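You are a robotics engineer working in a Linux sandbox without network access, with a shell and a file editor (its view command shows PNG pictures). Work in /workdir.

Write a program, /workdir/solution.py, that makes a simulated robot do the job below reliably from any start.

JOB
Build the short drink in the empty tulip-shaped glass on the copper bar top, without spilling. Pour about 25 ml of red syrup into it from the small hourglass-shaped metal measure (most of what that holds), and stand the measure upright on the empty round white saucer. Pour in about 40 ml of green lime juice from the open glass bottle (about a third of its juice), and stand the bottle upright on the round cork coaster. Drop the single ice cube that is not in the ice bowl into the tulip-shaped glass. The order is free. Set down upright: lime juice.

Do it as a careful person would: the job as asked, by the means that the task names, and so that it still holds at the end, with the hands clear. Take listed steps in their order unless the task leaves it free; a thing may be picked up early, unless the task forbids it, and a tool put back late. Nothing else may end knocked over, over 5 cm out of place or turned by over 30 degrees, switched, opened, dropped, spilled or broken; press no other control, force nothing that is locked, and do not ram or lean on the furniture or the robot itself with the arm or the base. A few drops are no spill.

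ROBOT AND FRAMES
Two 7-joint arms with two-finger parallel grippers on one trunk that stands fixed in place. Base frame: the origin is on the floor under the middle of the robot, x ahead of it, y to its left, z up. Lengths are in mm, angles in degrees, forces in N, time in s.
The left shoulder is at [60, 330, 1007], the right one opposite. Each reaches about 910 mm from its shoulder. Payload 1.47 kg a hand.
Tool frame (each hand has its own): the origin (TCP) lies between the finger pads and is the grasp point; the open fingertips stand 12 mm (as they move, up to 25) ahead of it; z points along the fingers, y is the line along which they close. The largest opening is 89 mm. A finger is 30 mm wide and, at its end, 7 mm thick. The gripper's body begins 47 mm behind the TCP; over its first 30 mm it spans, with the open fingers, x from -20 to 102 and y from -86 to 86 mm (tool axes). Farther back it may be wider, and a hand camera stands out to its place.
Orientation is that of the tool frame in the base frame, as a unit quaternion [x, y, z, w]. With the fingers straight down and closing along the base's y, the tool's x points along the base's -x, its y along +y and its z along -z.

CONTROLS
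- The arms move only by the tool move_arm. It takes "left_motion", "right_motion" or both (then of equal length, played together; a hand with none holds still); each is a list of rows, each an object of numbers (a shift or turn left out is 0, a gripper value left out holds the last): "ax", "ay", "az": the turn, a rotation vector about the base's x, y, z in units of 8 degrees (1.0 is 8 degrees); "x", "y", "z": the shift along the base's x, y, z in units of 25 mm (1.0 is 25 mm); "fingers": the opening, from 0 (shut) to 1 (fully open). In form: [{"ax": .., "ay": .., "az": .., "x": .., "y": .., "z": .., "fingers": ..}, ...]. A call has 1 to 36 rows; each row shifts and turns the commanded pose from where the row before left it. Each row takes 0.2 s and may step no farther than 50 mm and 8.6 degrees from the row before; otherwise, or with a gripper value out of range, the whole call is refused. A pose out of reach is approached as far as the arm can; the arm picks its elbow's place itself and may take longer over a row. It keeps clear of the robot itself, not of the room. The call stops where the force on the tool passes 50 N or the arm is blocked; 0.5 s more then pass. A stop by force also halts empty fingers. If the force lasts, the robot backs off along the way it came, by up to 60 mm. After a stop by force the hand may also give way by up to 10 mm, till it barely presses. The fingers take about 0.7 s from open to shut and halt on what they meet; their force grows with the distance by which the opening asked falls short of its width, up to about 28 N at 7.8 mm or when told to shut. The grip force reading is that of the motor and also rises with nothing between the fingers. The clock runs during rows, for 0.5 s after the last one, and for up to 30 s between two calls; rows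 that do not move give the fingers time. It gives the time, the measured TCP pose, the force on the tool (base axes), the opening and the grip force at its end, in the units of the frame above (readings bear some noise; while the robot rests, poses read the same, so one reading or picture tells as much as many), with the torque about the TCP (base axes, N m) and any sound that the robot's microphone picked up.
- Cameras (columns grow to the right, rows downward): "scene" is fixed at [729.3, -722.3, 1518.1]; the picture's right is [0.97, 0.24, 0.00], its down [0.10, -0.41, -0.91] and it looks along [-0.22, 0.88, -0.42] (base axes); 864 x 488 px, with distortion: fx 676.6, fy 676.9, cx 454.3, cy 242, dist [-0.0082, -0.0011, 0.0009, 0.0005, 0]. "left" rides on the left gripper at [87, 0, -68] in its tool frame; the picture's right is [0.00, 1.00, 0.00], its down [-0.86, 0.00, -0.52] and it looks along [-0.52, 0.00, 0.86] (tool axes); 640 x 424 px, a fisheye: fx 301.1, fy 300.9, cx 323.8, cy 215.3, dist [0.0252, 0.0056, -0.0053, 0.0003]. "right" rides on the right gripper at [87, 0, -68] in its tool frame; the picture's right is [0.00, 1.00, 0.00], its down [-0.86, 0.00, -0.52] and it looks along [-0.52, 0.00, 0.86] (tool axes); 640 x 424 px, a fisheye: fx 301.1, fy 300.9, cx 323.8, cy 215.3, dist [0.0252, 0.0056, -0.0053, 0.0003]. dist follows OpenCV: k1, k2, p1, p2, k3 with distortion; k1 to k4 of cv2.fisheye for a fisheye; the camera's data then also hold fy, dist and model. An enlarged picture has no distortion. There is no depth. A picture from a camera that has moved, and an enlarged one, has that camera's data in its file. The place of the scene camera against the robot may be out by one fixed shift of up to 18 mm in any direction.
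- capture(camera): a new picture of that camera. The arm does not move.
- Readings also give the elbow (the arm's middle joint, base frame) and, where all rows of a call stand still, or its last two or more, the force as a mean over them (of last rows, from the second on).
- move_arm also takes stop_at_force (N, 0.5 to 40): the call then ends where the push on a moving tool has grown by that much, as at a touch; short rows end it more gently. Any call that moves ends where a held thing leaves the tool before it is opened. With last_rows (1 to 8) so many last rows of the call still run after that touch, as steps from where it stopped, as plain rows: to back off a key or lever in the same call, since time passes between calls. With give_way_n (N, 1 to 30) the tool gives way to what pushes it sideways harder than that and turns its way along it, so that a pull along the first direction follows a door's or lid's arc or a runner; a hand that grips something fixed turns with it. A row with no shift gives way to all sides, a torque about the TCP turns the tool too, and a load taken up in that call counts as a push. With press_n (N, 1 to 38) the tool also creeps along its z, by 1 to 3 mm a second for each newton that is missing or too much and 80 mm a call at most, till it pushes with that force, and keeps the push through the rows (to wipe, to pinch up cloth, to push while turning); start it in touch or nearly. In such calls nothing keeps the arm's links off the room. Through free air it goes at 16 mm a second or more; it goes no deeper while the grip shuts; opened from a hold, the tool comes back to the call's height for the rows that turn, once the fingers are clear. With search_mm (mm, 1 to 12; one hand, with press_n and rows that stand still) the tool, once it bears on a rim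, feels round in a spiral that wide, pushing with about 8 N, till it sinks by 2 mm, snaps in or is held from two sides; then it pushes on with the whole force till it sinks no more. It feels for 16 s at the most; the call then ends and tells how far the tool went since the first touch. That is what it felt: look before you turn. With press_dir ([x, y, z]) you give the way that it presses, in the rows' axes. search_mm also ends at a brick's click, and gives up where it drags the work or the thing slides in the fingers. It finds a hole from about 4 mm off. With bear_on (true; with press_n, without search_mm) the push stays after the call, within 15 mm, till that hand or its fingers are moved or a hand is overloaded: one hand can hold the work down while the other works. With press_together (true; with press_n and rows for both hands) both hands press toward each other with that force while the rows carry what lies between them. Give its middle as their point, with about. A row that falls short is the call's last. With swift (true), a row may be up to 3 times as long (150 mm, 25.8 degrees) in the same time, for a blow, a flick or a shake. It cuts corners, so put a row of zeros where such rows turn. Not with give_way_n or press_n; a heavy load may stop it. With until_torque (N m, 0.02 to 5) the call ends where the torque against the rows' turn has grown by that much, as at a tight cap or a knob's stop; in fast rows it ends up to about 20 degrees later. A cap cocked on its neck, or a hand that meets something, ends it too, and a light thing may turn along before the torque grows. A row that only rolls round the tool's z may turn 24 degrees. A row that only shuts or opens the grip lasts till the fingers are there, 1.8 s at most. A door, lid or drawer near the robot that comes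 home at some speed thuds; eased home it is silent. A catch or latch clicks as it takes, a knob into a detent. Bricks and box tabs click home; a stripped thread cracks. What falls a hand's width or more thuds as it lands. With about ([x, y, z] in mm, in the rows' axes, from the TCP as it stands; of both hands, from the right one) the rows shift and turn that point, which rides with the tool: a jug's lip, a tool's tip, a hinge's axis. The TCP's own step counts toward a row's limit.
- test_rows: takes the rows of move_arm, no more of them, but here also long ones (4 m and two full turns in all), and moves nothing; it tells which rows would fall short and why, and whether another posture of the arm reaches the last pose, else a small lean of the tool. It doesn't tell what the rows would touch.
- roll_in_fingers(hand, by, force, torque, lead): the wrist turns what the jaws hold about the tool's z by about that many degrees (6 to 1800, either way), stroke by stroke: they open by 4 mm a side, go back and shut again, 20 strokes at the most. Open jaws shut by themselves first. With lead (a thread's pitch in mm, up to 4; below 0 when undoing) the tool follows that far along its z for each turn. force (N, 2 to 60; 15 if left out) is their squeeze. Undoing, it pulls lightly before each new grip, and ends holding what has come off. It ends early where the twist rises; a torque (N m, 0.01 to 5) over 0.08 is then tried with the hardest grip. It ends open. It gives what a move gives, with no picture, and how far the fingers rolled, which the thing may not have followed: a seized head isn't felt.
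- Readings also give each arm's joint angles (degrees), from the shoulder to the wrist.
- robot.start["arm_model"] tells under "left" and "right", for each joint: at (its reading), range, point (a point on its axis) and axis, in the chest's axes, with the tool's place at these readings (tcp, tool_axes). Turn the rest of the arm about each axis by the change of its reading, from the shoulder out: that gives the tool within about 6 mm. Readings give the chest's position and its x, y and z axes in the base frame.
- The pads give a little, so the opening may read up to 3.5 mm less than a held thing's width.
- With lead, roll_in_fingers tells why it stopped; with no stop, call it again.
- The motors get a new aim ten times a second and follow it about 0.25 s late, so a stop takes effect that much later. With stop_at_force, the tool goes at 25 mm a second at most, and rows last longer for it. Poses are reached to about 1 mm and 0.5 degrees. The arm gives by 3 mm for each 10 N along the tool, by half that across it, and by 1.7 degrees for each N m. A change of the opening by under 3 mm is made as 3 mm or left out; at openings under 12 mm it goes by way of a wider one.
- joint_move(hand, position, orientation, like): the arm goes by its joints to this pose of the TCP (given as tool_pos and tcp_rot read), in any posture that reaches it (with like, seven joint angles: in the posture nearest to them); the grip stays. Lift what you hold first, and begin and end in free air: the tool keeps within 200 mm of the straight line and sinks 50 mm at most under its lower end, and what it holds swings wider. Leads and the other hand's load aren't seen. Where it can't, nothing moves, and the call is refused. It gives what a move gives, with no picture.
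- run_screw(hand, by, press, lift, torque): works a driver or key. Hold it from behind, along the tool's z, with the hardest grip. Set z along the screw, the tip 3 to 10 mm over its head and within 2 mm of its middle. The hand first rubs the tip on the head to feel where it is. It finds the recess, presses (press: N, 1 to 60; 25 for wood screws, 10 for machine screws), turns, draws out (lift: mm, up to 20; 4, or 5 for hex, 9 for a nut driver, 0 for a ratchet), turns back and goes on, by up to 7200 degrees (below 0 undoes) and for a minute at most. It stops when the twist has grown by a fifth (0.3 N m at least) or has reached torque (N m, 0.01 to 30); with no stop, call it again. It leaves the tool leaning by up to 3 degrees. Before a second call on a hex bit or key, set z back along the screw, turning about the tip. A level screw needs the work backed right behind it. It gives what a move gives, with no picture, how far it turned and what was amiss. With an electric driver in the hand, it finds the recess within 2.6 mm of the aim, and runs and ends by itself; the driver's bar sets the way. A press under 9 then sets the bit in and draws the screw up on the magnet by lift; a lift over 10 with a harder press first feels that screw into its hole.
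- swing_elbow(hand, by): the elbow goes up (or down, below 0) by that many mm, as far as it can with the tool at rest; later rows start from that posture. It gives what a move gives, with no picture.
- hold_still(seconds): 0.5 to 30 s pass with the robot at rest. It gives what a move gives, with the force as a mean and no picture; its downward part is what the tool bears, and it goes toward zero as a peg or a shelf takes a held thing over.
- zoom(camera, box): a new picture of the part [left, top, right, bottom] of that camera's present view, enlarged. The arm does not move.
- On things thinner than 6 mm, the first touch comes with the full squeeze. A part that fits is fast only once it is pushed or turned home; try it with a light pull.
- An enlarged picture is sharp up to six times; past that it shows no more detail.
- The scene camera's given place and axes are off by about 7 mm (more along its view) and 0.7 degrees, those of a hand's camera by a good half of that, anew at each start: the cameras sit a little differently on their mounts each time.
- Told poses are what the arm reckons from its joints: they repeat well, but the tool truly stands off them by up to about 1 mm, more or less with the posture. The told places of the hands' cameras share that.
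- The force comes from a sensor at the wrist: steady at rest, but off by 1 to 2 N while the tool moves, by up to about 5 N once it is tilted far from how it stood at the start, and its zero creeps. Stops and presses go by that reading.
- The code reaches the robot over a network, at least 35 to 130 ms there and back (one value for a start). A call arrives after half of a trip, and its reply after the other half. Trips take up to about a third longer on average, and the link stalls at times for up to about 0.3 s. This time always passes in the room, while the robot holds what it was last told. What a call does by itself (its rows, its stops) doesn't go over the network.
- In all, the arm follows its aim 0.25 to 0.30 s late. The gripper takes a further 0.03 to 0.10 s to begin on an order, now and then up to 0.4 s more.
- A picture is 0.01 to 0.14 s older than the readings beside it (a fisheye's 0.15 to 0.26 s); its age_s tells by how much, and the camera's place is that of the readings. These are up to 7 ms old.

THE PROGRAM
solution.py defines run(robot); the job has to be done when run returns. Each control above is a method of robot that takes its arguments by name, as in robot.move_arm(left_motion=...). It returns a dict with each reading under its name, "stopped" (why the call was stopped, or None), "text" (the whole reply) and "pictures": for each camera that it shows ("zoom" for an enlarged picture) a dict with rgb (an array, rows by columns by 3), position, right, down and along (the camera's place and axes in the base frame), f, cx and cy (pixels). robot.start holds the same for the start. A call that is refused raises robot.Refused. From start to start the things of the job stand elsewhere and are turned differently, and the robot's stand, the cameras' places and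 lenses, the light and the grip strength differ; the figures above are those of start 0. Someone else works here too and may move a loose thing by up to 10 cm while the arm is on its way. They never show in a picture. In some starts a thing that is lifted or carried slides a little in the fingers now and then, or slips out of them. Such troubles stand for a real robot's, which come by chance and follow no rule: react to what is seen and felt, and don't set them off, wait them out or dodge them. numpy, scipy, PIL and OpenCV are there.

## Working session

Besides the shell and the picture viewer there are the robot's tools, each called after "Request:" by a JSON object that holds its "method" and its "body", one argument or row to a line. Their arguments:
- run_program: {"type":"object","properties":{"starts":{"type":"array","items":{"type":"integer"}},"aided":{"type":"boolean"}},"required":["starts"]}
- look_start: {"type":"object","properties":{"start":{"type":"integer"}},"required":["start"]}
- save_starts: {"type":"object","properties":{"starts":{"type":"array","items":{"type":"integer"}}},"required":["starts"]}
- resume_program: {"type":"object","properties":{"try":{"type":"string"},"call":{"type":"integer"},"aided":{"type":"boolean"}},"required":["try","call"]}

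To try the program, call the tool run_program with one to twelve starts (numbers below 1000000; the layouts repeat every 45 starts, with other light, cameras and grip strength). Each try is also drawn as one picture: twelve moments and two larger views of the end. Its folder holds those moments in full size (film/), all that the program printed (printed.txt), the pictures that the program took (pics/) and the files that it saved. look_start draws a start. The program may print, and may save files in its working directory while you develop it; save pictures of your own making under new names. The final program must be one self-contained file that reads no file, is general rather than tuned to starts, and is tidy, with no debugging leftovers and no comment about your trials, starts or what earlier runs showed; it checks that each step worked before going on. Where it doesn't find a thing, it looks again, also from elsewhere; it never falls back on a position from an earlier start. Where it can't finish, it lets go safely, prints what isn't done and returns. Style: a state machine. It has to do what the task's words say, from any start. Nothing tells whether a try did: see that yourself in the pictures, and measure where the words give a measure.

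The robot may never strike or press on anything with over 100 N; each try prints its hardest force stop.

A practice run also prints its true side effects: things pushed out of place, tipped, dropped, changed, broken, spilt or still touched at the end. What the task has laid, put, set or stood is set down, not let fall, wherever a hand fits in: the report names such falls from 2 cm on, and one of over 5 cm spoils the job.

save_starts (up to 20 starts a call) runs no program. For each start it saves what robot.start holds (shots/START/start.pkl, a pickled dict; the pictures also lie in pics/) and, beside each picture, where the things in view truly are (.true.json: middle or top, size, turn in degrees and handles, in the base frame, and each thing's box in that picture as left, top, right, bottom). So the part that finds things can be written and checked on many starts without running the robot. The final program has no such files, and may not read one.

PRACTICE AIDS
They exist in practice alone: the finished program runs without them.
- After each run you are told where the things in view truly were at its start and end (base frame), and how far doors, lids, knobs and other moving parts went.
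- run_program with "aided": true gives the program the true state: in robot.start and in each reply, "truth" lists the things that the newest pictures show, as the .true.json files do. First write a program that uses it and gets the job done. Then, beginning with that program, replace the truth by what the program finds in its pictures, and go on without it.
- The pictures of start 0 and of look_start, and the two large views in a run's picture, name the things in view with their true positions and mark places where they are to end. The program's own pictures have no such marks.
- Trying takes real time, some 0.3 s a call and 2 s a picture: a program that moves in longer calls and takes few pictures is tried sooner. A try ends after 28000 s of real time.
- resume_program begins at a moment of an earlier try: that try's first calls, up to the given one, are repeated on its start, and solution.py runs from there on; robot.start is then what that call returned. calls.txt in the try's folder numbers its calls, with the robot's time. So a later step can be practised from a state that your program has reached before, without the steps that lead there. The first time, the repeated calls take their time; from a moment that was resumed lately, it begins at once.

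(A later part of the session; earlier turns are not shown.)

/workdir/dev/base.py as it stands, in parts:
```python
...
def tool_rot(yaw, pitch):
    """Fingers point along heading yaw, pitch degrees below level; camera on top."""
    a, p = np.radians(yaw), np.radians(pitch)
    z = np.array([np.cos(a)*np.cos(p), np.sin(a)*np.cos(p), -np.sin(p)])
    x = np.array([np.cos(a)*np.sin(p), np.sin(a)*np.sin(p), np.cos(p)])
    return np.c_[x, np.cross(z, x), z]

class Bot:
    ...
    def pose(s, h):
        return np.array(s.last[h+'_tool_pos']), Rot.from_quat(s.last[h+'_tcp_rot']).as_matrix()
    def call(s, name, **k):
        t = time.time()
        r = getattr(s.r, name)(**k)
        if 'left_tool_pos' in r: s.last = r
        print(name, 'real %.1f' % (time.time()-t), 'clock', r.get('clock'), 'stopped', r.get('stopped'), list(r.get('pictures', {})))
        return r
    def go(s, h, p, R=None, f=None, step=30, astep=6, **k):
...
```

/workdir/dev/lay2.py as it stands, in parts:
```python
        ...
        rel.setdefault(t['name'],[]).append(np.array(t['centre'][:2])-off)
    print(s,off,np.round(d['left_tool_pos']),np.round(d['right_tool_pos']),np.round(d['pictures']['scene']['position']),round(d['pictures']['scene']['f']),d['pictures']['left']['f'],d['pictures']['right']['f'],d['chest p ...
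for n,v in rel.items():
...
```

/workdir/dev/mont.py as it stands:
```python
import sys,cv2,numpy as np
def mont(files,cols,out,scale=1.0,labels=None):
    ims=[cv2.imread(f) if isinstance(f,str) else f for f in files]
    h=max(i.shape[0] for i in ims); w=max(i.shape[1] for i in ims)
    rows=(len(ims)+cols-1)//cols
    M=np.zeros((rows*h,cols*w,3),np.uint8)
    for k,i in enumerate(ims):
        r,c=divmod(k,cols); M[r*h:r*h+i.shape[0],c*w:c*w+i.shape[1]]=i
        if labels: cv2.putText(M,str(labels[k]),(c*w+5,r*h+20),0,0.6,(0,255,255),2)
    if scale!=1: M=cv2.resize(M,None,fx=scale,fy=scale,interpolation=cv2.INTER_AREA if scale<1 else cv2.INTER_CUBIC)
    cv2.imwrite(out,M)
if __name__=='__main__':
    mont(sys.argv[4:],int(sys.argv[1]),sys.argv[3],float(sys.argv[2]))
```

View /workdir/view/a.png

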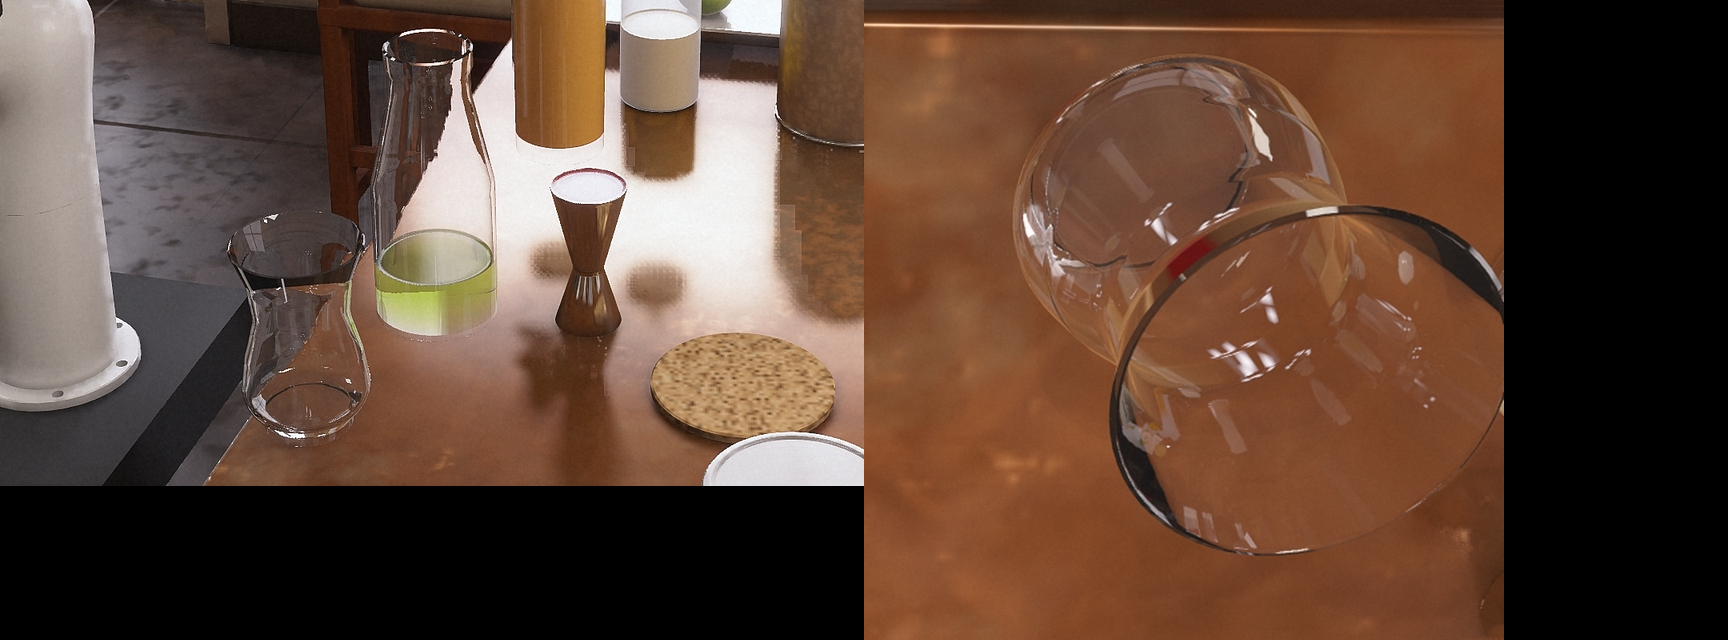

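```bash
cd /workdir; cat > dev/kin.py <<'E'
import numpy as np
def skew(a):
    return np.array([[0, -a[2], a[1]], [a[2], 0, -a[0]], [-a[1], a[0], 0]])
class Kin:
    def __init__(s, model, chest):
        s.q0 = np.radians(model['at']); s.lo, s.hi = np.radians(model['range']).T
        s.point = np.array(model['point']) + chest
        s.axis = np.array(model['axis']); s.axis /= np.linalg.norm(s.axis, axis=1)[:, None]
        s.K = np.array([skew(a) for a in s.axis]); s.K2 = s.K @ s.K
        s.tcp = np.array(model['tcp']) + chest
        u, _, v = np.linalg.svd(np.array(model['tool_axes']).T); s.Rt = u @ v
    def frames(s, q):
        q = np.atleast_2d(q); d = q - s.q0
        E = np.eye(3) + np.sin(d)[..., None, None]*s.K + (1-np.cos(d))[..., None, None]*s.K2
        R = np.empty((len(q), 7, 3, 3)); P = np.empty((len(q), 7, 3))
        R[:, 0] = E[:, 0]; P[:, 0] = s.point[0]
        for i in range(1, 7):
            P[:, i] = P[:, i-1] + R[:, i-1] @ (s.point[i]-s.point[i-1])
            R[:, i] = R[:, i-1] @ E[:, i]
        A = np.einsum('nijk,ik->nij', R, s.axis)
        return P, A, R, P[:, 6] + R[:, 6] @ (s.tcp-s.point[6]), R[:, 6] @ s.Rt
    def step(s, q, p, Rg, lam=3.0, L=200.):
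        P, A, R, t, Rt = s.frames(q)
        D = Rg @ Rt.transpose(0, 2, 1)
        w = 0.5*np.stack([D[:,2,1]-D[:,1,2], D[:,0,2]-D[:,2,0], D[:,1,0]-D[:,0,1]], 1)
        sn = np.linalg.norm(w, axis=1); an = np.arctan2(sn, (np.trace(D, axis1=1, axis2=2)-1)/2)
        w *= (an/np.maximum(sn, 1e-9))[:, None]
        e = np.c_[p-t, L*w]
        J = np.concatenate([np.cross(A, t[:, None]-P), L*A], 2)
        x = np.linalg.solve(J.transpose(0,2,1) @ J + lam**2*np.eye(6), e[..., None])
        return (J @ x)[..., 0], np.linalg.norm(e, axis=1)
    def ik(s, q, p, Rg, n=60, margin=0.03):
        q = np.atleast_2d(q).copy()
        for i in range(n):
            dq, e = s.step(q, p, Rg, 30 if i < n-10 else 3)
            dq *= np.minimum(1, 0.4/np.maximum(np.abs(dq).max(1), 1e-9))[:, None]
            q = np.clip(q+dq, s.lo+margin, s.hi-margin)
        return q, s.step(q, p, Rg)[1]
E
cat dev/base.py dev/kin.py > solution.py; cat >> solution.py <<'E'

def run(robot):
    b = Bot(robot)
    log = []
    def mv(h, p, R=None, **k):
        q0 = b.last[h+'_joint angles']; p0, R0 = b.pose(h); c0=b.last['clock']
        r = b.go(h, p, R, **k)
        log.append((h, q0, p0, R0, np.array(p), R0 if R is None else R, r[h+'_joint angles'], b.pose(h), r['clock']-c0, r['text']))
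    # gripper shape from the scene camera
    for f in (1, 0.8, 0.5, 0.25, 0):
        b.call('move_arm', right_motion=[dict(fingers=f)]*5); print(f, b.last['right_grip_width'])
        b.call('zoom', camera='scene', box=[250, 0, 400, 150])
        b.call('capture', camera='right')
    b.call('move_arm', right_motion=[dict(fingers=1)]*5)
    mv('right', [458, -58, 1260], tool_rot(90, 90))
    b.call('zoom', camera='scene', box=[250, 0, 400, 150])
    mv('right', [458, -58, 1260], tool_rot(0, 90))
    mv('right', [400, -330, 1300], tool_rot(0, 90))
    seq = [([500,200,1280],0,90), ([500,200,1280],0,60), ([500,200,1280],0,30), ([500,200,1280],0,10), ([700,200,1250],0,10), ([850,200,1250],0,20), ([600,100,1250],-40,20), ([600,100,1250],-80,20), ([450,100,1250],-80,20), ([450,100,1250],-30,20),([500,200,1250],20,20),([550,200,1300],0,90)]
    for p, y, pi in seq:
        mv('left', p, tool_rot(y, pi)); b.call('capture', camera='scene')
    pickle.dump((robot.start['arm_model'], log), open('iklog.pkl', 'wb'))
E
```

```text
(no output)
```

Request:
{"method": "run_program", "body": {
  "starts": [1]
}}

```text
start 1: the program ran to its end; ended at 42 s after 44 calls; force stops 0; side effects: none; picture: runs/005_start1/film.png
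truly, at the start (base frame, mm): spirit measure middle [456.0, 192.0, 984.0], turned -145.0 degrees; tulip glass middle [492.0, -54.0, 995.0], turned 11.0 degrees; saucer middle [869.0, 243.0, 950.0], turned 94.0 degrees; lime juice bottle middle [563.0, 307.0, 1025.0], turned 102.0 degrees; coaster middle [659.0, 160.0, 943.0], turned 73.0 degrees; ice cube middle [532.0, 47.0, 952.0], turned 57.0 degrees; nozzle cap middle [525.0, -288.0, 1113.0], turned 90.0 degrees; tin lid middle [666.0, -156.0, 1085.0], turned 118.0 degrees; juice cup middle [472.0, -182.0, 975.0], turned 90.0 degrees; mint sprig middle [438.0, 390.0, 1106.0], turned 64.0 degrees; hibiscus syrup bottle middle [525.0, -288.0, 1021.0], turned 90.0 degrees; tea tin middle [666.0, -156.0, 1015.0], turned 118.0 degrees; cocktail strainer middle [418.0, -271.0, 947.0], turned 90.0 degrees; bottle cap middle [406.0, 516.0, 1106.0], turned 100.0 degrees; long mocktail middle [438.0, 390.0, 1018.0], turned 90.0 degrees; nozzle cap middle [489.0, 486.0, 1113.0], turned 90.0 degrees
truly, at the end (base frame, mm): spirit measure middle [456.0, 192.0, 984.0], turned -145.0 degrees; tulip glass middle [492.0, -54.0, 995.0], turned 11.0 degrees; saucer middle [869.0, 243.0, 950.0], turned 94.0 degrees; lime juice bottle middle [563.0, 307.0, 1025.0], turned 102.0 degrees; coaster middle [659.0, 160.0, 943.0], turned 73.0 degrees; ice cube middle [532.0, 47.0, 952.0], turned 57.0 degrees; nozzle cap middle [525.0, -288.0, 1113.0], turned 90.0 degrees; mint sprig middle [452.0, 426.0, 1106.0], turned 49.0 degrees; hibiscus syrup bottle middle [525.0, -288.0, 1021.0], turned 90.0 degrees; shaker tin middle [515.0, -420.0, 1027.0], turned 90.0 degrees; cocktail strainer middle [418.0, -271.0, 947.0], turned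 90.0 degrees; shaker top middle [450.0, -535.0, 1004.0], turned 90.0 degrees; juice cup middle [472.0, -182.0, 975.0], turned 90.0 degrees; nozzle cap middle [489.0, 486.0, 1113.0], turned 90.0 degrees; tin lid middle [666.0, -156.0, 1085.0], turned 118.0 degrees; long mocktail middle [451.0, 429.0, 1018.0], turned 77.0 degrees
stopped None []
  at [360.0, 195.6, 1301.2] want [ 500  200 1280] [162.9, -52.8, -27.2, 59.4, -65.8, 156.4, -175.2]
capture real 1.1 clock None stopped None ['scene']
move_arm real 0.7 clock 27.8 stopped None []
  at [359.6, 195.9, 1301.5] want [ 500  200 1280] [162.8, -52.7, -27.3, 59.4, -65.8, 156.4, -175.3]
capture real 0.8 clock None stopped None ['scene']
move_arm real 0.7 clock 28.9 stopped None []
  at [359.7, 195.9, 1301.5] want [ 500  200 1280] [162.8, -52.7, -27.3, 59.4, -65.8, 156.4, -175.3]
capture real 0.9 clock None stopped None ['scene']
move_arm real 0.7 clock 29.8 stopped None []
  at [359.6, 195.9, 1301.5] want [ 500  200 1280] [162.8, -52.7, -27.3, 59.4, -65.8, 156.4, -175.3]
capture real 0.9 clock None stopped None ['scene']
move_arm real 0.7 clock 30.8 stopped None []
  at [359.6, 195.9, 1301.5] want [ 700  200 1250] [162.8, -52.7, -27.3, 59.4, -65.8, 156.4, -175.3]
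capture real 0.9 clock None stopped None ['scene']
move_arm real 0.6 clock 31.8 stopped None []
  at [359.6, 195.9, 1301.5] want [ 850  200 1250] [162.8, -52.7, -27.3, 59.4, -65.8, 156.4, -175.3]
capture real 0.9 clock None stopped None ['scene']
move_arm real 0.7 clock 32.8 stopped None []
  at [359.6, 195.9, 1301.5] want [ 600  100 1250] [162.8, -52.7, -27.3, 59.4, -65.8, 156.4, -175.3]
capture real 0.8 clock None stopped None ['scene']
move_arm real 1.8 clock 35.8 stopped None []
  at [414.7, 173.7, 1287.5] want [ 600  100 1250] [175.8, -44.1, -47.1, 19.3, -65.5, 154.1, -158.5]
capture real 0.8 clock None stopped None ['scene']
move_arm real 2.7 clock 38.0 stopped stopped in row 8 (left hand): the arm was blocked; the commanded pose is now the measured one []
  at [420.8, 155.5, 1278.2] want [ 450  100 1250] [165.1, -70.9, -24.3, 52.0, -52.4, 138.8, -100.7]
capture real 1.3 clock None stopped None ['scene']
move_arm real 2.4 clock 39.2 stopped stopped in row 3 (left hand): the arm was blocked; the commanded pose is now the measured one []
  at [421.3, 153.7, 1277.5] want [ 450  100 1250] [163.5, -74.2, -23.3, 57.3, -51.8, 135.3, -96.2]
capture real 1.4 clock None stopped None ['scene']
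move_arm real 2.6 clock 40.6 stopped None []
  at [427.1, 156.8, 1275.4] want [ 500  200 1250] [175.0, -53.3, -35.3, 21.0, -61.2, 150.9, -124.5]
capture real 1.0 clock None stopped None ['scene']
move_arm real 0.8 clock 41.7 stopped None []
  at [427.1, 157.9, 1276.3] want [ 550  200 1300] [175.3, -52.1, -36.9, 19.6, -61.4, 151.0, -126.6]
capture real 0.9 clock None stopped None ['scene']
```

```bash
cd /workdir; grep -E "^  at|^[01]" runs/005_start1/printed.txt | cut -c1-200 | head -16; ls runs/005_start1/pics | grep png | tr '\n' ' '; python3 - <<'E'
import pickle
m,log=pickle.load(open('runs/005_start1/iklog.pkl','rb'))
for l in log[3:7]: print([x for x in l[-1].split('\n') if not x.startswith(('right','chest','left_'))])
E
cd runs/005_start1/pics; python3 ../../../dev/mont.py 3 0.66 /workdir/view/a.png $(ls *scene.png | sed -n '1,4p;9,10p')
```

```text
1 88.9
0.8 70.8
0.5 44.0
0.25 22.0
0 0.0
  at [458.0, -57.2, 1259.6] want [ 458  -58 1260] [29.7, 22.2, 9.2, 35.8, -4.0, 122.4, -54.0]
  at [458.6, -57.4, 1260.2] want [ 458  -58 1260] [35.3, 22.7, -1.6, 34.7, 0.5, 122.9, 34.1]
  at [399.0, -331.1, 1299.9] want [ 400 -330 1300] [18.7, -9.0, -15.1, 67.7, -2.7, 120.8, 2.3]
  at [360.0, 195.6, 1301.2] want [ 500  200 1280] [162.9, -52.8, -27.2, 59.4, -65.8, 156.4, -175.2]
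  at [359.6, 195.9, 1301.5] want [ 500  200 1280] [162.8, -52.7, -27.3, 59.4, -65.8, 156.4, -175.3]
  at [359.7, 195.9, 1301.5] want [ 500  200 1280] [162.8, -52.7, -27.3, 59.4, -65.8, 156.4, -175.3]
  at [359.6, 195.9, 1301.5] want [ 500  200 1280] [162.8, -52.7, -27.3, 59.4, -65.8, 156.4, -175.3]
  at [359.6, 195.9, 1301.5] want [ 700  200 1250] [162.8, -52.7, -27.3, 59.4, -65.8, 156.4, -175.3]
  at [359.6, 195.9, 1301.5] want [ 850  200 1250] [162.8, -52.7, -27.3, 59.4, -65.8, 156.4, -175.3]
  at [359.6, 195.9, 1301.5] want [ 600  100 1250] [162.8, -52.7, -27.3, 59.4, -65.8, 156.4, -175.3]
  at [414.7, 173.7, 1287.5] want [ 600  100 1250] [175.8, -44.1, -47.1, 19.3, -65.5, 154.1, -158.5]
000_left.png 000_right.png 000_scene.png 002_zoom.png 003_right.png 005_zoom.png 006_right.png 009_zoom.png 010_right.png 012_zoom.png 013_right.png 015_zoom.png 016_right.png 020_zoom.png 026_scene.png 028_scene.png 030_scene.png 032_scene.png 034_scene.png 036_scene.png 038_scene.png 040_scene.png 042_scene.png 044_scene.png 046_scene.png 048_scene.png ['clock: 26.8', "left hand out of reach, approached as far as the arm can: row 14 (row 14: the arm would meet the robot's body; short by 8.0 mm and 6.0 degrees)", "left joints allow a turn about the tool's z of: [0.0, -360.0]"]
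['clock: 27.8', "left hand out of reach, approached as far as the arm can: row 1 (row 1: the arm would meet the robot's body; short by 8.0 mm and 6.0 degrees)", "left joints allow a turn about the tool's z of: [0.0, -360.0]"]
['clock: 28.9', "left hand out of reach, approached as far as the arm can: row 1 (row 1: the arm would meet the robot's body; short by 7.0 mm and 6.0 degrees)", "left joints allow a turn about the tool's z of: [0.0, -360.0]"]
['clock: 29.8', "left hand out of reach, approached as far as the arm can: row 1 (row 1: the arm would meet the robot's body; short by 7.0 mm and 6.0 degrees)", "left joints allow a turn about the tool's z of: [0.0, -360.0]"]
```

View /workdir/view/a.png

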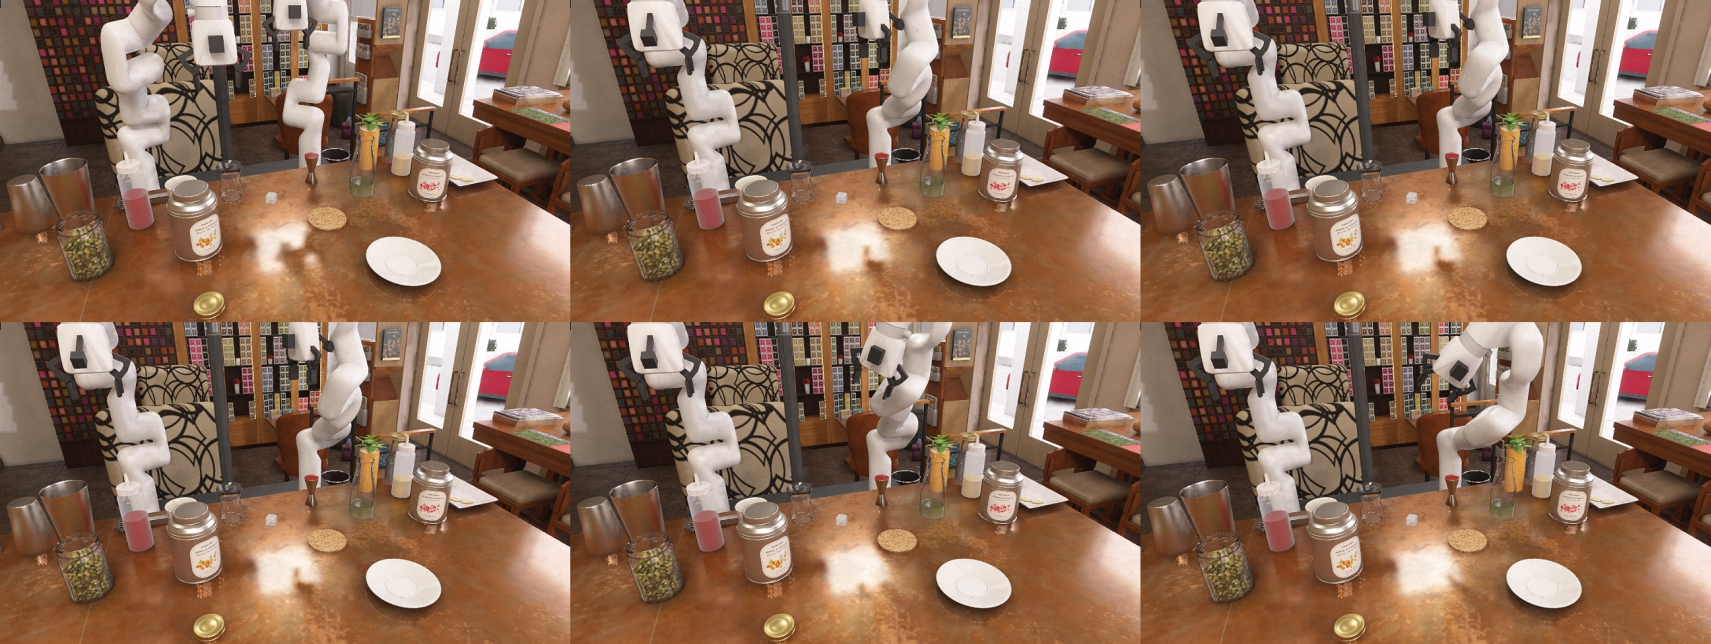

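```bash
cd /workdir/runs/005_start1/pics; python3 ../../../dev/mont.py 3 0.85 /workdir/view/a.png 002_zoom.png 009_zoom.png 020_zoom.png 003_right.png 010_right.png 016_right.png
```

```text
(no output)
```

View /workdir/view/a.png

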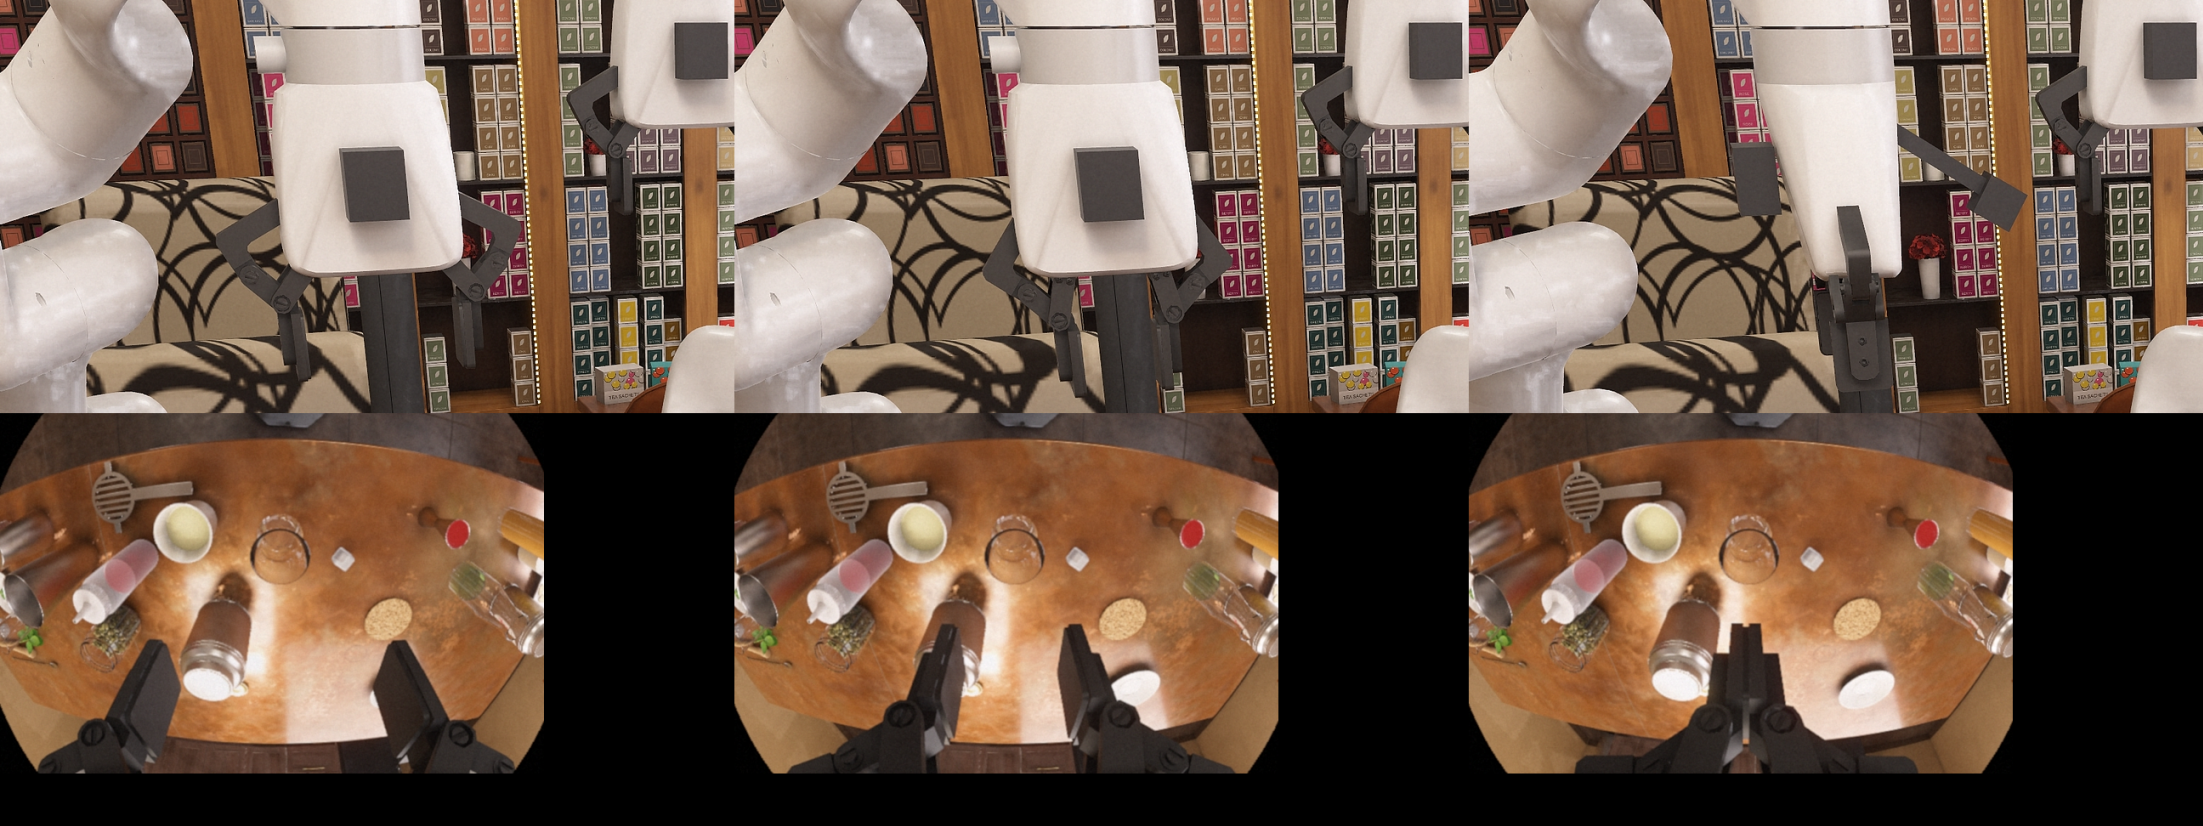

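```bash
cd /workdir; cat > dev/cam.py <<'E'
import numpy as np, cv2, json
def load(path):
    c = json.load(open(path.replace('.png', '.json')))
    c = {k: (np.array(v) if isinstance(v, list) else v) for k, v in c.items()}
    c['rgb'] = cv2.imread(path)[..., ::-1].copy()
    return c
def project(c, P):
    X = (np.asarray(P, float) - c['position']) @ np.array([c['right'], c['down'], c['along']]).T
    x, y, z = X[..., 0], X[..., 1], X[..., 2]
    m = c.get('model')
    if m == 'fisheye':
        r = np.hypot(x, y); t = np.arctan2(r, z); k = c['dist']
        s = t*(1+k[0]*t**2+k[1]*t**4+k[2]*t**6+k[3]*t**8)/np.maximum(r, 1e-9)
        u, v = x*s, y*s
    else:
        u, v = x/z, y/z
        if m == 'radial':
            k1, k2, p1, p2, k3 = c['dist']; r2 = u*u+v*v; s = 1+k1*r2+k2*r2**2+k3*r2**3
            u, v = u*s+2*p1*u*v+p2*(r2+2*u*u), v*s+p1*(r2+2*v*v)+2*p2*u*v
    return np.stack([c['f']*u+c['cx'], c.get('fy', c['f'])*v+c['cy']], -1)
def rect(c, o, a, b, ar, br, s=4, grid=10):
    A, B = np.meshgrid(np.arange(ar[0], ar[1], 1/s), np.arange(br[1], br[0], -1/s))
    uv = project(c, np.array(o) + A[..., None]*np.array(a) + B[..., None]*np.array(b)).astype(np.float32)
    im = cv2.remap(c['rgb'][..., ::-1].copy(), uv[..., 0], uv[..., 1], cv2.INTER_CUBIC)
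    if grid:
        g = im.copy()
        for x in range(int(np.ceil(ar[0]/grid))*grid, int(ar[1]), grid):
            X = int(round((x-ar[0])*s)); cv2.line(g, (X, 0), (X, im.shape[0]), (0,255,255) if x % (5*grid) == 0 else (0,255,0), 1)
            if x % (2*grid) == 0: cv2.putText(im, str(x), (X+1, 10), 0, 0.35, (0,255,255)); cv2.putText(g, str(x), (X+1, 10), 0, 0.35, (0,255,255))
        for y in range(int(np.ceil(br[0]/grid))*grid, int(br[1]), grid):
            Y = int(round((br[1]-y)*s)); cv2.line(g, (0, Y), (im.shape[1], Y), (0,255,255) if y % (5*grid) == 0 else (0,255,0), 1)
            if y % (2*grid) == 0: cv2.putText(im, str(y), (0, Y-1), 0, 0.35, (0,255,255)); cv2.putText(g, str(y), (0, Y-1), 0, 0.35, (0,255,255))
        im = cv2.addWeighted(im, 0.65, g, 0.35, 0)
    return im
E
python3 - <<'E'
import sys; sys.path.insert(0,'dev')
from cam import *; from mont import mont
d='runs/005_start1/pics/'
ims=[rect(load(d+f),[458,-58,1260],[0,1,0],[0,0,1],(-100,120),(-40,180),2.8) for f in ['002_zoom.png','009_zoom.png','020_zoom.png']]
mont(ims,3,'view/a.png')
E
```

```text
(no output)
```

View /workdir/view/a.png

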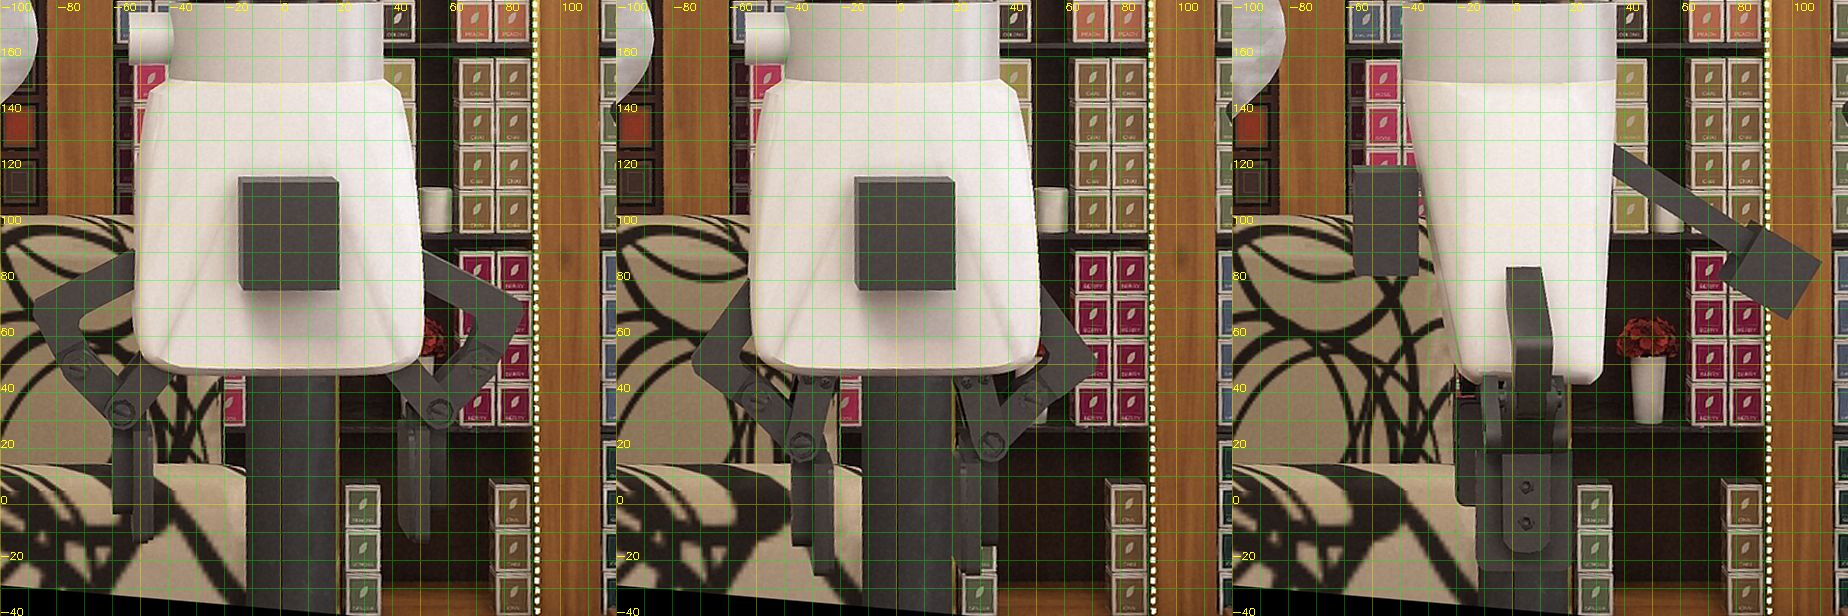

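```bash
cd /workdir; cat > dev/ikfit.py <<'E'
import sys,pickle; sys.path.insert(0,'dev')
from kin import *
from scipy.spatial.transform import Rotation as Rot
np.set_printoptions(precision=1,suppress=True,linewidth=200)
m,log=pickle.load(open(sys.argv[1],'rb'))
K={h:Kin(m[h],np.array([0,0,1007.])) for h in m}
for h,q0,p0,R0,p1,R1,q1,(pe,Re),dt,txt in log[:int(sys.argv[2])]:
    k=K[h]; q=np.radians([q0])
    w=Rot.from_matrix(Re@R0.T).as_rotvec()
    for t in np.linspace(0,1,100):
        for i in range(2): q=q+k.step(q,p0+(pe-p0)*t,Rot.from_rotvec(w*t).as_matrix()@R0)[0]
    print(h,'from',np.array(q0),'\n   pred',np.degrees(q[0]),k.frames(q)[0][0,3],'\n   real',np.array(q1),k.frames(np.radians(q1))[0][0,3],'fk err',k.frames(np.radians(q1))[3][0]-pe,'dt %.1f'%dt)
E
python3 dev/ikfit.py runs/005_start1/iklog.pkl 3
```

```text
right from [  24.1   22.5   20.4   36.1   -9.   122.4 -141.8] 
   pred [ 30.1  22.2   8.7  35.8  -3.9 122.4 -54.1] [ 193.3 -243.5 1258.7] 
   real [ 29.7  22.2   9.2  35.8  -4.  122.4 -54. ] [ 193.7 -244.1 1258.7] fk err [ 0.5 -0.5 -0.1] dt 3.9
right from [ 29.7  22.2   9.2  35.8  -4.  122.4 -54. ] 
   pred [ 35.7  22.6  -2.4  34.8   0.8 122.8  34. ] [ 192.  -237.7 1257.3] 
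   real [ 35.3  22.7  -1.6  34.7   0.5 122.9  34.1] [ 192.6 -237.9 1257.1] fk err [-0.1  0.2 -0.5] dt 4.0
right from [ 35.3  22.7  -1.6  34.7   0.5 122.9  34.1] 
   pred [ 20.4  -9.1 -16.4  67.8  -3.  120.8   2.6] [  68.5 -342.6 1304.3] 
   real [ 18.7  -9.  -15.1  67.7  -2.7 120.8   2.3] [  68.4 -341.6 1304.3] fk err [-0.2 -0.4  0.5] dt 2.6
```

```bash
cd /workdir; cat dev/base.py dev/kin.py dev/cam.py > solution.py; cat >> solution.py <<'E'

def run(robot):
    b = Bot(robot)
    K = {h: Kin(robot.start['arm_model'][h], np.array(robot.start['chest position'])) for h in ('left', 'right')}
    sc = robot.start['pictures']['scene']
    for t in robot.start['truth']:
        if t['name'] in ('tulip glass','spirit measure','lime juice bottle','ice cube','coaster','saucer'):
            u, v = project(sc, t['centre']); r = max(42, sc['f']*max(t['size'])*0.65/np.linalg.norm(sc['position']-t['centre']))
            b.call('zoom', camera='scene', box=[u-r, v-r, u+r, v+r])
    def jm(h, q):
        _, _, _, t, R = K[h].frames(q)
        r = b.call('joint_move', hand=h, position=t[0].tolist(), orientation=Rot.from_matrix(R[0]).as_quat().tolist(), like=np.degrees(q).tolist())
        print('   want', np.degrees(q).round(), 'got', r[h+'_joint angles'], [x for x in r['text'].split('\n') if not x.startswith(('right_','chest','left_','clock'))])
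    def ok(h, q0, q1):
        Q = q0 + np.linspace(0, 1, 20)[:, None]*(q1-q0)
        P, A, R, t, Rt = K[h].frames(Q)
        X = np.concatenate([P[:, 2:], t[:, None]], 1)
        return X[..., 2].min() > 1235 and X[..., 1].min() > 60 and X[:, 2:, 0].min() > 150
    q = np.radians(b.last['right_joint angles'])
    qs, e = K['right'].ik(q, np.array([[450, -350, 1400.]]), (tool_rot(100, -25))[None])
    print(np.degrees(qs), e)
    rng = np.random.default_rng(0)
    Q, e = K['right'].ik(q+rng.normal(0, 0.8, (200, 7)), np.array([[480, -300, 1420.]]), (tool_rot(105, -20))[None])
    P = K['right'].frames(Q)[0]
    c = np.abs(Q-q).sum(1) + 100*(e > 1) + 100*(P[:, 3, 2] < 1220)
    try: jm('right', Q[np.argmin(c)])
    except robot.Refused as ex: print(ex)
    log = []
    k = K['left']
    for i in range(60):
        q = np.radians(b.last['left_joint angles'])
        for j in range(20000):
            q1 = np.clip(q + rng.normal(0, 1, 7)*[.7, .4, .9, .7, 1.2, 1, 1.2], k.lo+.2, k.hi-.2)
            if q1[3] < 2.0 and q1[5] < 2.4 and ok('left', q, q1) and k.frames(q1)[0][0, 4, 2] < 1480 and k.frames(q1)[0][0, 4, 0] > 300: break
        else: break
        try: jm('left', q1)
        except robot.Refused as ex: print('refused', ex); continue
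        log.append((b.last['left_joint angles'], b.call('capture', camera='scene')['pictures']['scene'], b.call('capture', camera='right')['pictures']['right']))
    pickle.dump((robot.start['arm_model'], log), open('sil.pkl', 'wb'))
E
```

```text
(no output)
```

Request:
{"method": "run_program", "body": {
  "starts": [25],
  "aided": true
}}

```text
start 25: the program ran to its end; ended at 100 s after 115 calls; force stops 0; side effects: none; picture: runs/006_start25/film.png
truly, at the start (base frame, mm): spirit measure middle [504.0, 185.0, 984.0], turned -99.0 degrees; tulip glass middle [386.0, 108.0, 995.0], turned -75.0 degrees; saucer middle [810.0, 344.0, 950.0], turned 13.0 degrees; lime juice bottle middle [592.0, 348.0, 1025.0], turned -41.0 degrees; coaster middle [798.0, 102.0, 943.0], turned -123.0 degrees; ice cube middle [491.0, 83.0, 952.0], turned -21.0 degrees; mint sprig middle [438.0, 390.0, 1106.0], turned 64.0 degrees; tin lid middle [666.0, -156.0, 1085.0], turned 118.0 degrees; nozzle cap middle [525.0, -288.0, 1113.0], turned 90.0 degrees; juice cup middle [472.0, -182.0, 975.0], turned 90.0 degrees; bottle cap middle [406.0, 516.0, 1106.0], turned 100.0 degrees; long mocktail middle [438.0, 390.0, 1018.0], turned 90.0 degrees; nozzle cap middle [489.0, 486.0, 1113.0], turned 90.0 degrees; tea tin middle [666.0, -156.0, 1015.0], turned 118.0 degrees; hibiscus syrup bottle middle [525.0, -288.0, 1021.0], turned 90.0 degrees; glass bottle middle [406.0, 516.0, 1025.0], turned 100.0 degrees
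truly, at the end (base frame, mm): spirit measure middle [504.0, 185.0, 984.0], turned -99.0 degrees; tulip glass middle [386.0, 108.0, 995.0], turned -75.0 degrees; saucer middle [810.0, 344.0, 950.0], turned 13.0 degrees; lime juice bottle middle [592.0, 348.0, 1025.0], turned -41.0 degrees; coaster middle [798.0, 102.0, 943.0], turned -123.0 degrees; ice cube middle [491.0, 83.0, 952.0], turned -21.0 degrees; tin lid middle [666.0, -156.0, 1085.0], turned 118.0 degrees; nozzle cap middle [525.0, -288.0, 1113.0], turned 90.0 degrees; juice cup middle [472.0, -182.0, 975.0], turned 90.0 degrees; tea tin middle [666.0, -156.0, 1015.0], turned 118.0 degrees; hibiscus syrup bottle middle [525.0, -288.0, 1021.0], turned 90.0 degrees; cocktail strainer middle [418.0, -271.0, 947.0], turned 90.0 degrees; mint sprig middle [438.0, 390.0, 1106.0], turned 64.0 degrees; shaker tin middle [515.0, -420.0, 1027.0], turned 90.0 degrees
89.   77. -164.] got [-71.7, -14.1, 63.0, 92.4, -89.5, 78.6, -163.7] []
capture real 0.7 clock None stopped None ['scene']
capture real 0.7 clock None stopped None ['right']
joint_move real 0.9 clock 80.8 stopped None []
   want [ -63.    8.   55.   89. -164.  129. -164.] got [-59.1, 7.2, 50.6, 89.2, -162.1, 128.7, -163.0] []
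capture real 0.7 clock None stopped None ['scene']
capture real 0.7 clock None stopped None ['right']
joint_move real 1.0 clock 83.2 stopped None []
   want [ -72.   14.  121.  105. -164.  126. -164.] got [-75.5, 12.1, 122.7, 104.6, -161.3, 125.4, -162.0] []
capture real 0.8 clock None stopped None ['scene']
capture real 0.6 clock None stopped None ['right']
joint_move real 0.6 clock 84.8 stopped None []
   want [-116.    9.  123.   87. -130.  134. -164.] got [-112.9, 10.0, 121.4, 87.1, -131.3, 135.0, -163.9] []
capture real 0.7 clock None stopped None ['scene']
capture real 0.6 clock None stopped None ['right']
joint_move real 0.6 clock 86.2 stopped None []
   want [-143.   -3.  145.   76. -149.  117. -164.] got [-129.9, -3.9, 131.1, 76.0, -146.7, 117.0, -162.8] []
capture real 0.7 clock None stopped None ['scene']
capture real 0.6 clock None stopped None ['right']
joint_move real 1.6 clock 90.0 stopped None []
   want [-125.   -0.  108.   73. -164.  -30. -164.] got [-117.8, -0.2, 101.1, 73.1, -163.9, -29.4, -163.1] []
capture real 0.7 clock None stopped None ['scene']
capture real 0.6 clock None stopped None ['right']
joint_move real 1.1 clock 92.3 stopped None []
   want [-164.    1.  126.  108. -164.   42. -160.] got [-150.5, 1.9, 113.8, 108.1, -163.6, 42.2, -160.6] []
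capture real 0.8 clock None stopped None ['scene']
capture real 0.6 clock None stopped None ['right']
joint_move real 1.6 clock 95.7 stopped None []
   want [-110.   15.  133.  107. -145.   75.  -41.] got [-104.5, 16.6, 129.6, 107.6, -145.7, 75.6, -43.1] []
capture real 0.7 clock None stopped None ['scene']
capture real 0.6 clock None stopped None ['right']
joint_move real 0.8 clock 97.8 stopped None []
   want [-123.  -20.  132.   72. -164.  136.  -12.] got [-122.9, -19.9, 130.8, 71.5, -162.7, 135.9, -11.7] []
capture real 0.7 clock None stopped None ['scene']
capture real 0.6 clock None stopped None ['right']
joint_move real 0.7 clock 99.6 stopped None []
   want [-145.  -32.  128.   77. -164.  135.  -53.] got [-140.9, -35.6, 119.7, 76.2, -155.6, 133.0, -49.5] []
capture real 0.8 clock None stopped None ['scene']
capture real 0.6 clock None stopped None ['right']
```

```bash
cd /workdir; grep -E "refused|^\[\[" runs/006_start25/printed.txt | cut -c1-250 | sort | uniq -c; grep want runs/006_start25/printed.txt | head -8; cat > dev/hull.py <<'E'
import sys,pickle; sys.path.insert(0,'dev')
from kin import *; from cam import *; from mont import mont
m,log=pickle.load(open('runs/006_start25/sil.pkl','rb'))
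k=Kin(m['left'],np.array([0,0,1007.]))
print(len(log))
mont([l[2]['rgb'][...,::-1] for l in log[:24:3]],4,'view/a.png',0.7)
E
python3 dev/hull.py; cd runs/006_start25/pics; python3 ../../../dev/mont.py 3 0.7 /workdir/view/b.png $(ls *zoom.png)
```

```text
      1 [[-63.94682515   6.80855834  31.12779257  97.44107781 108.42554253
      3 refused it found no way there; nothing moved
   want [ 45. -24. -31. 103.  90. 104. -16.] got [142.7, -26.0, -102.7, 60.0, -107.4, -88.6, 175.3] []
   want [ 164.  -16. -133.   98.   27.  -47.  164.] got [28.3, 0.1, -14.0, 92.3, -155.9, 23.1, -3.2] []
   want [  34.  -12.   -4.  105. -101.   30.   19.] got [35.4, -12.4, -5.7, 104.7, -101.3, 30.6, 19.0] []
   want [  48.    2.  -82.   83. -129.   54.  -16.] got [25.1, 0.3, -57.9, 83.5, -130.0, 54.6, -16.9] []
   want [  46.    9.  -85.   95. -164.   62.  -51.] got [45.7, 9.9, -84.9, 95.2, -163.0, 62.1, -50.6] []
   want [  47.    5.  -83.   99. -164.   65.  -90.] got [46.2, 5.2, -82.6, 99.2, -163.5, 65.1, -90.2] []
   want [  58.   10.  -78.   99. -164.   57. -107.] got [57.7, 10.3, -77.6, 99.3, -163.6, 57.1, -106.9] []
   want [  82.   -3. -105.   92. -164.   57.   27.] got [76.9, -4.9, -99.6, 92.2, -164.6, 57.2, 25.4] []
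35
```

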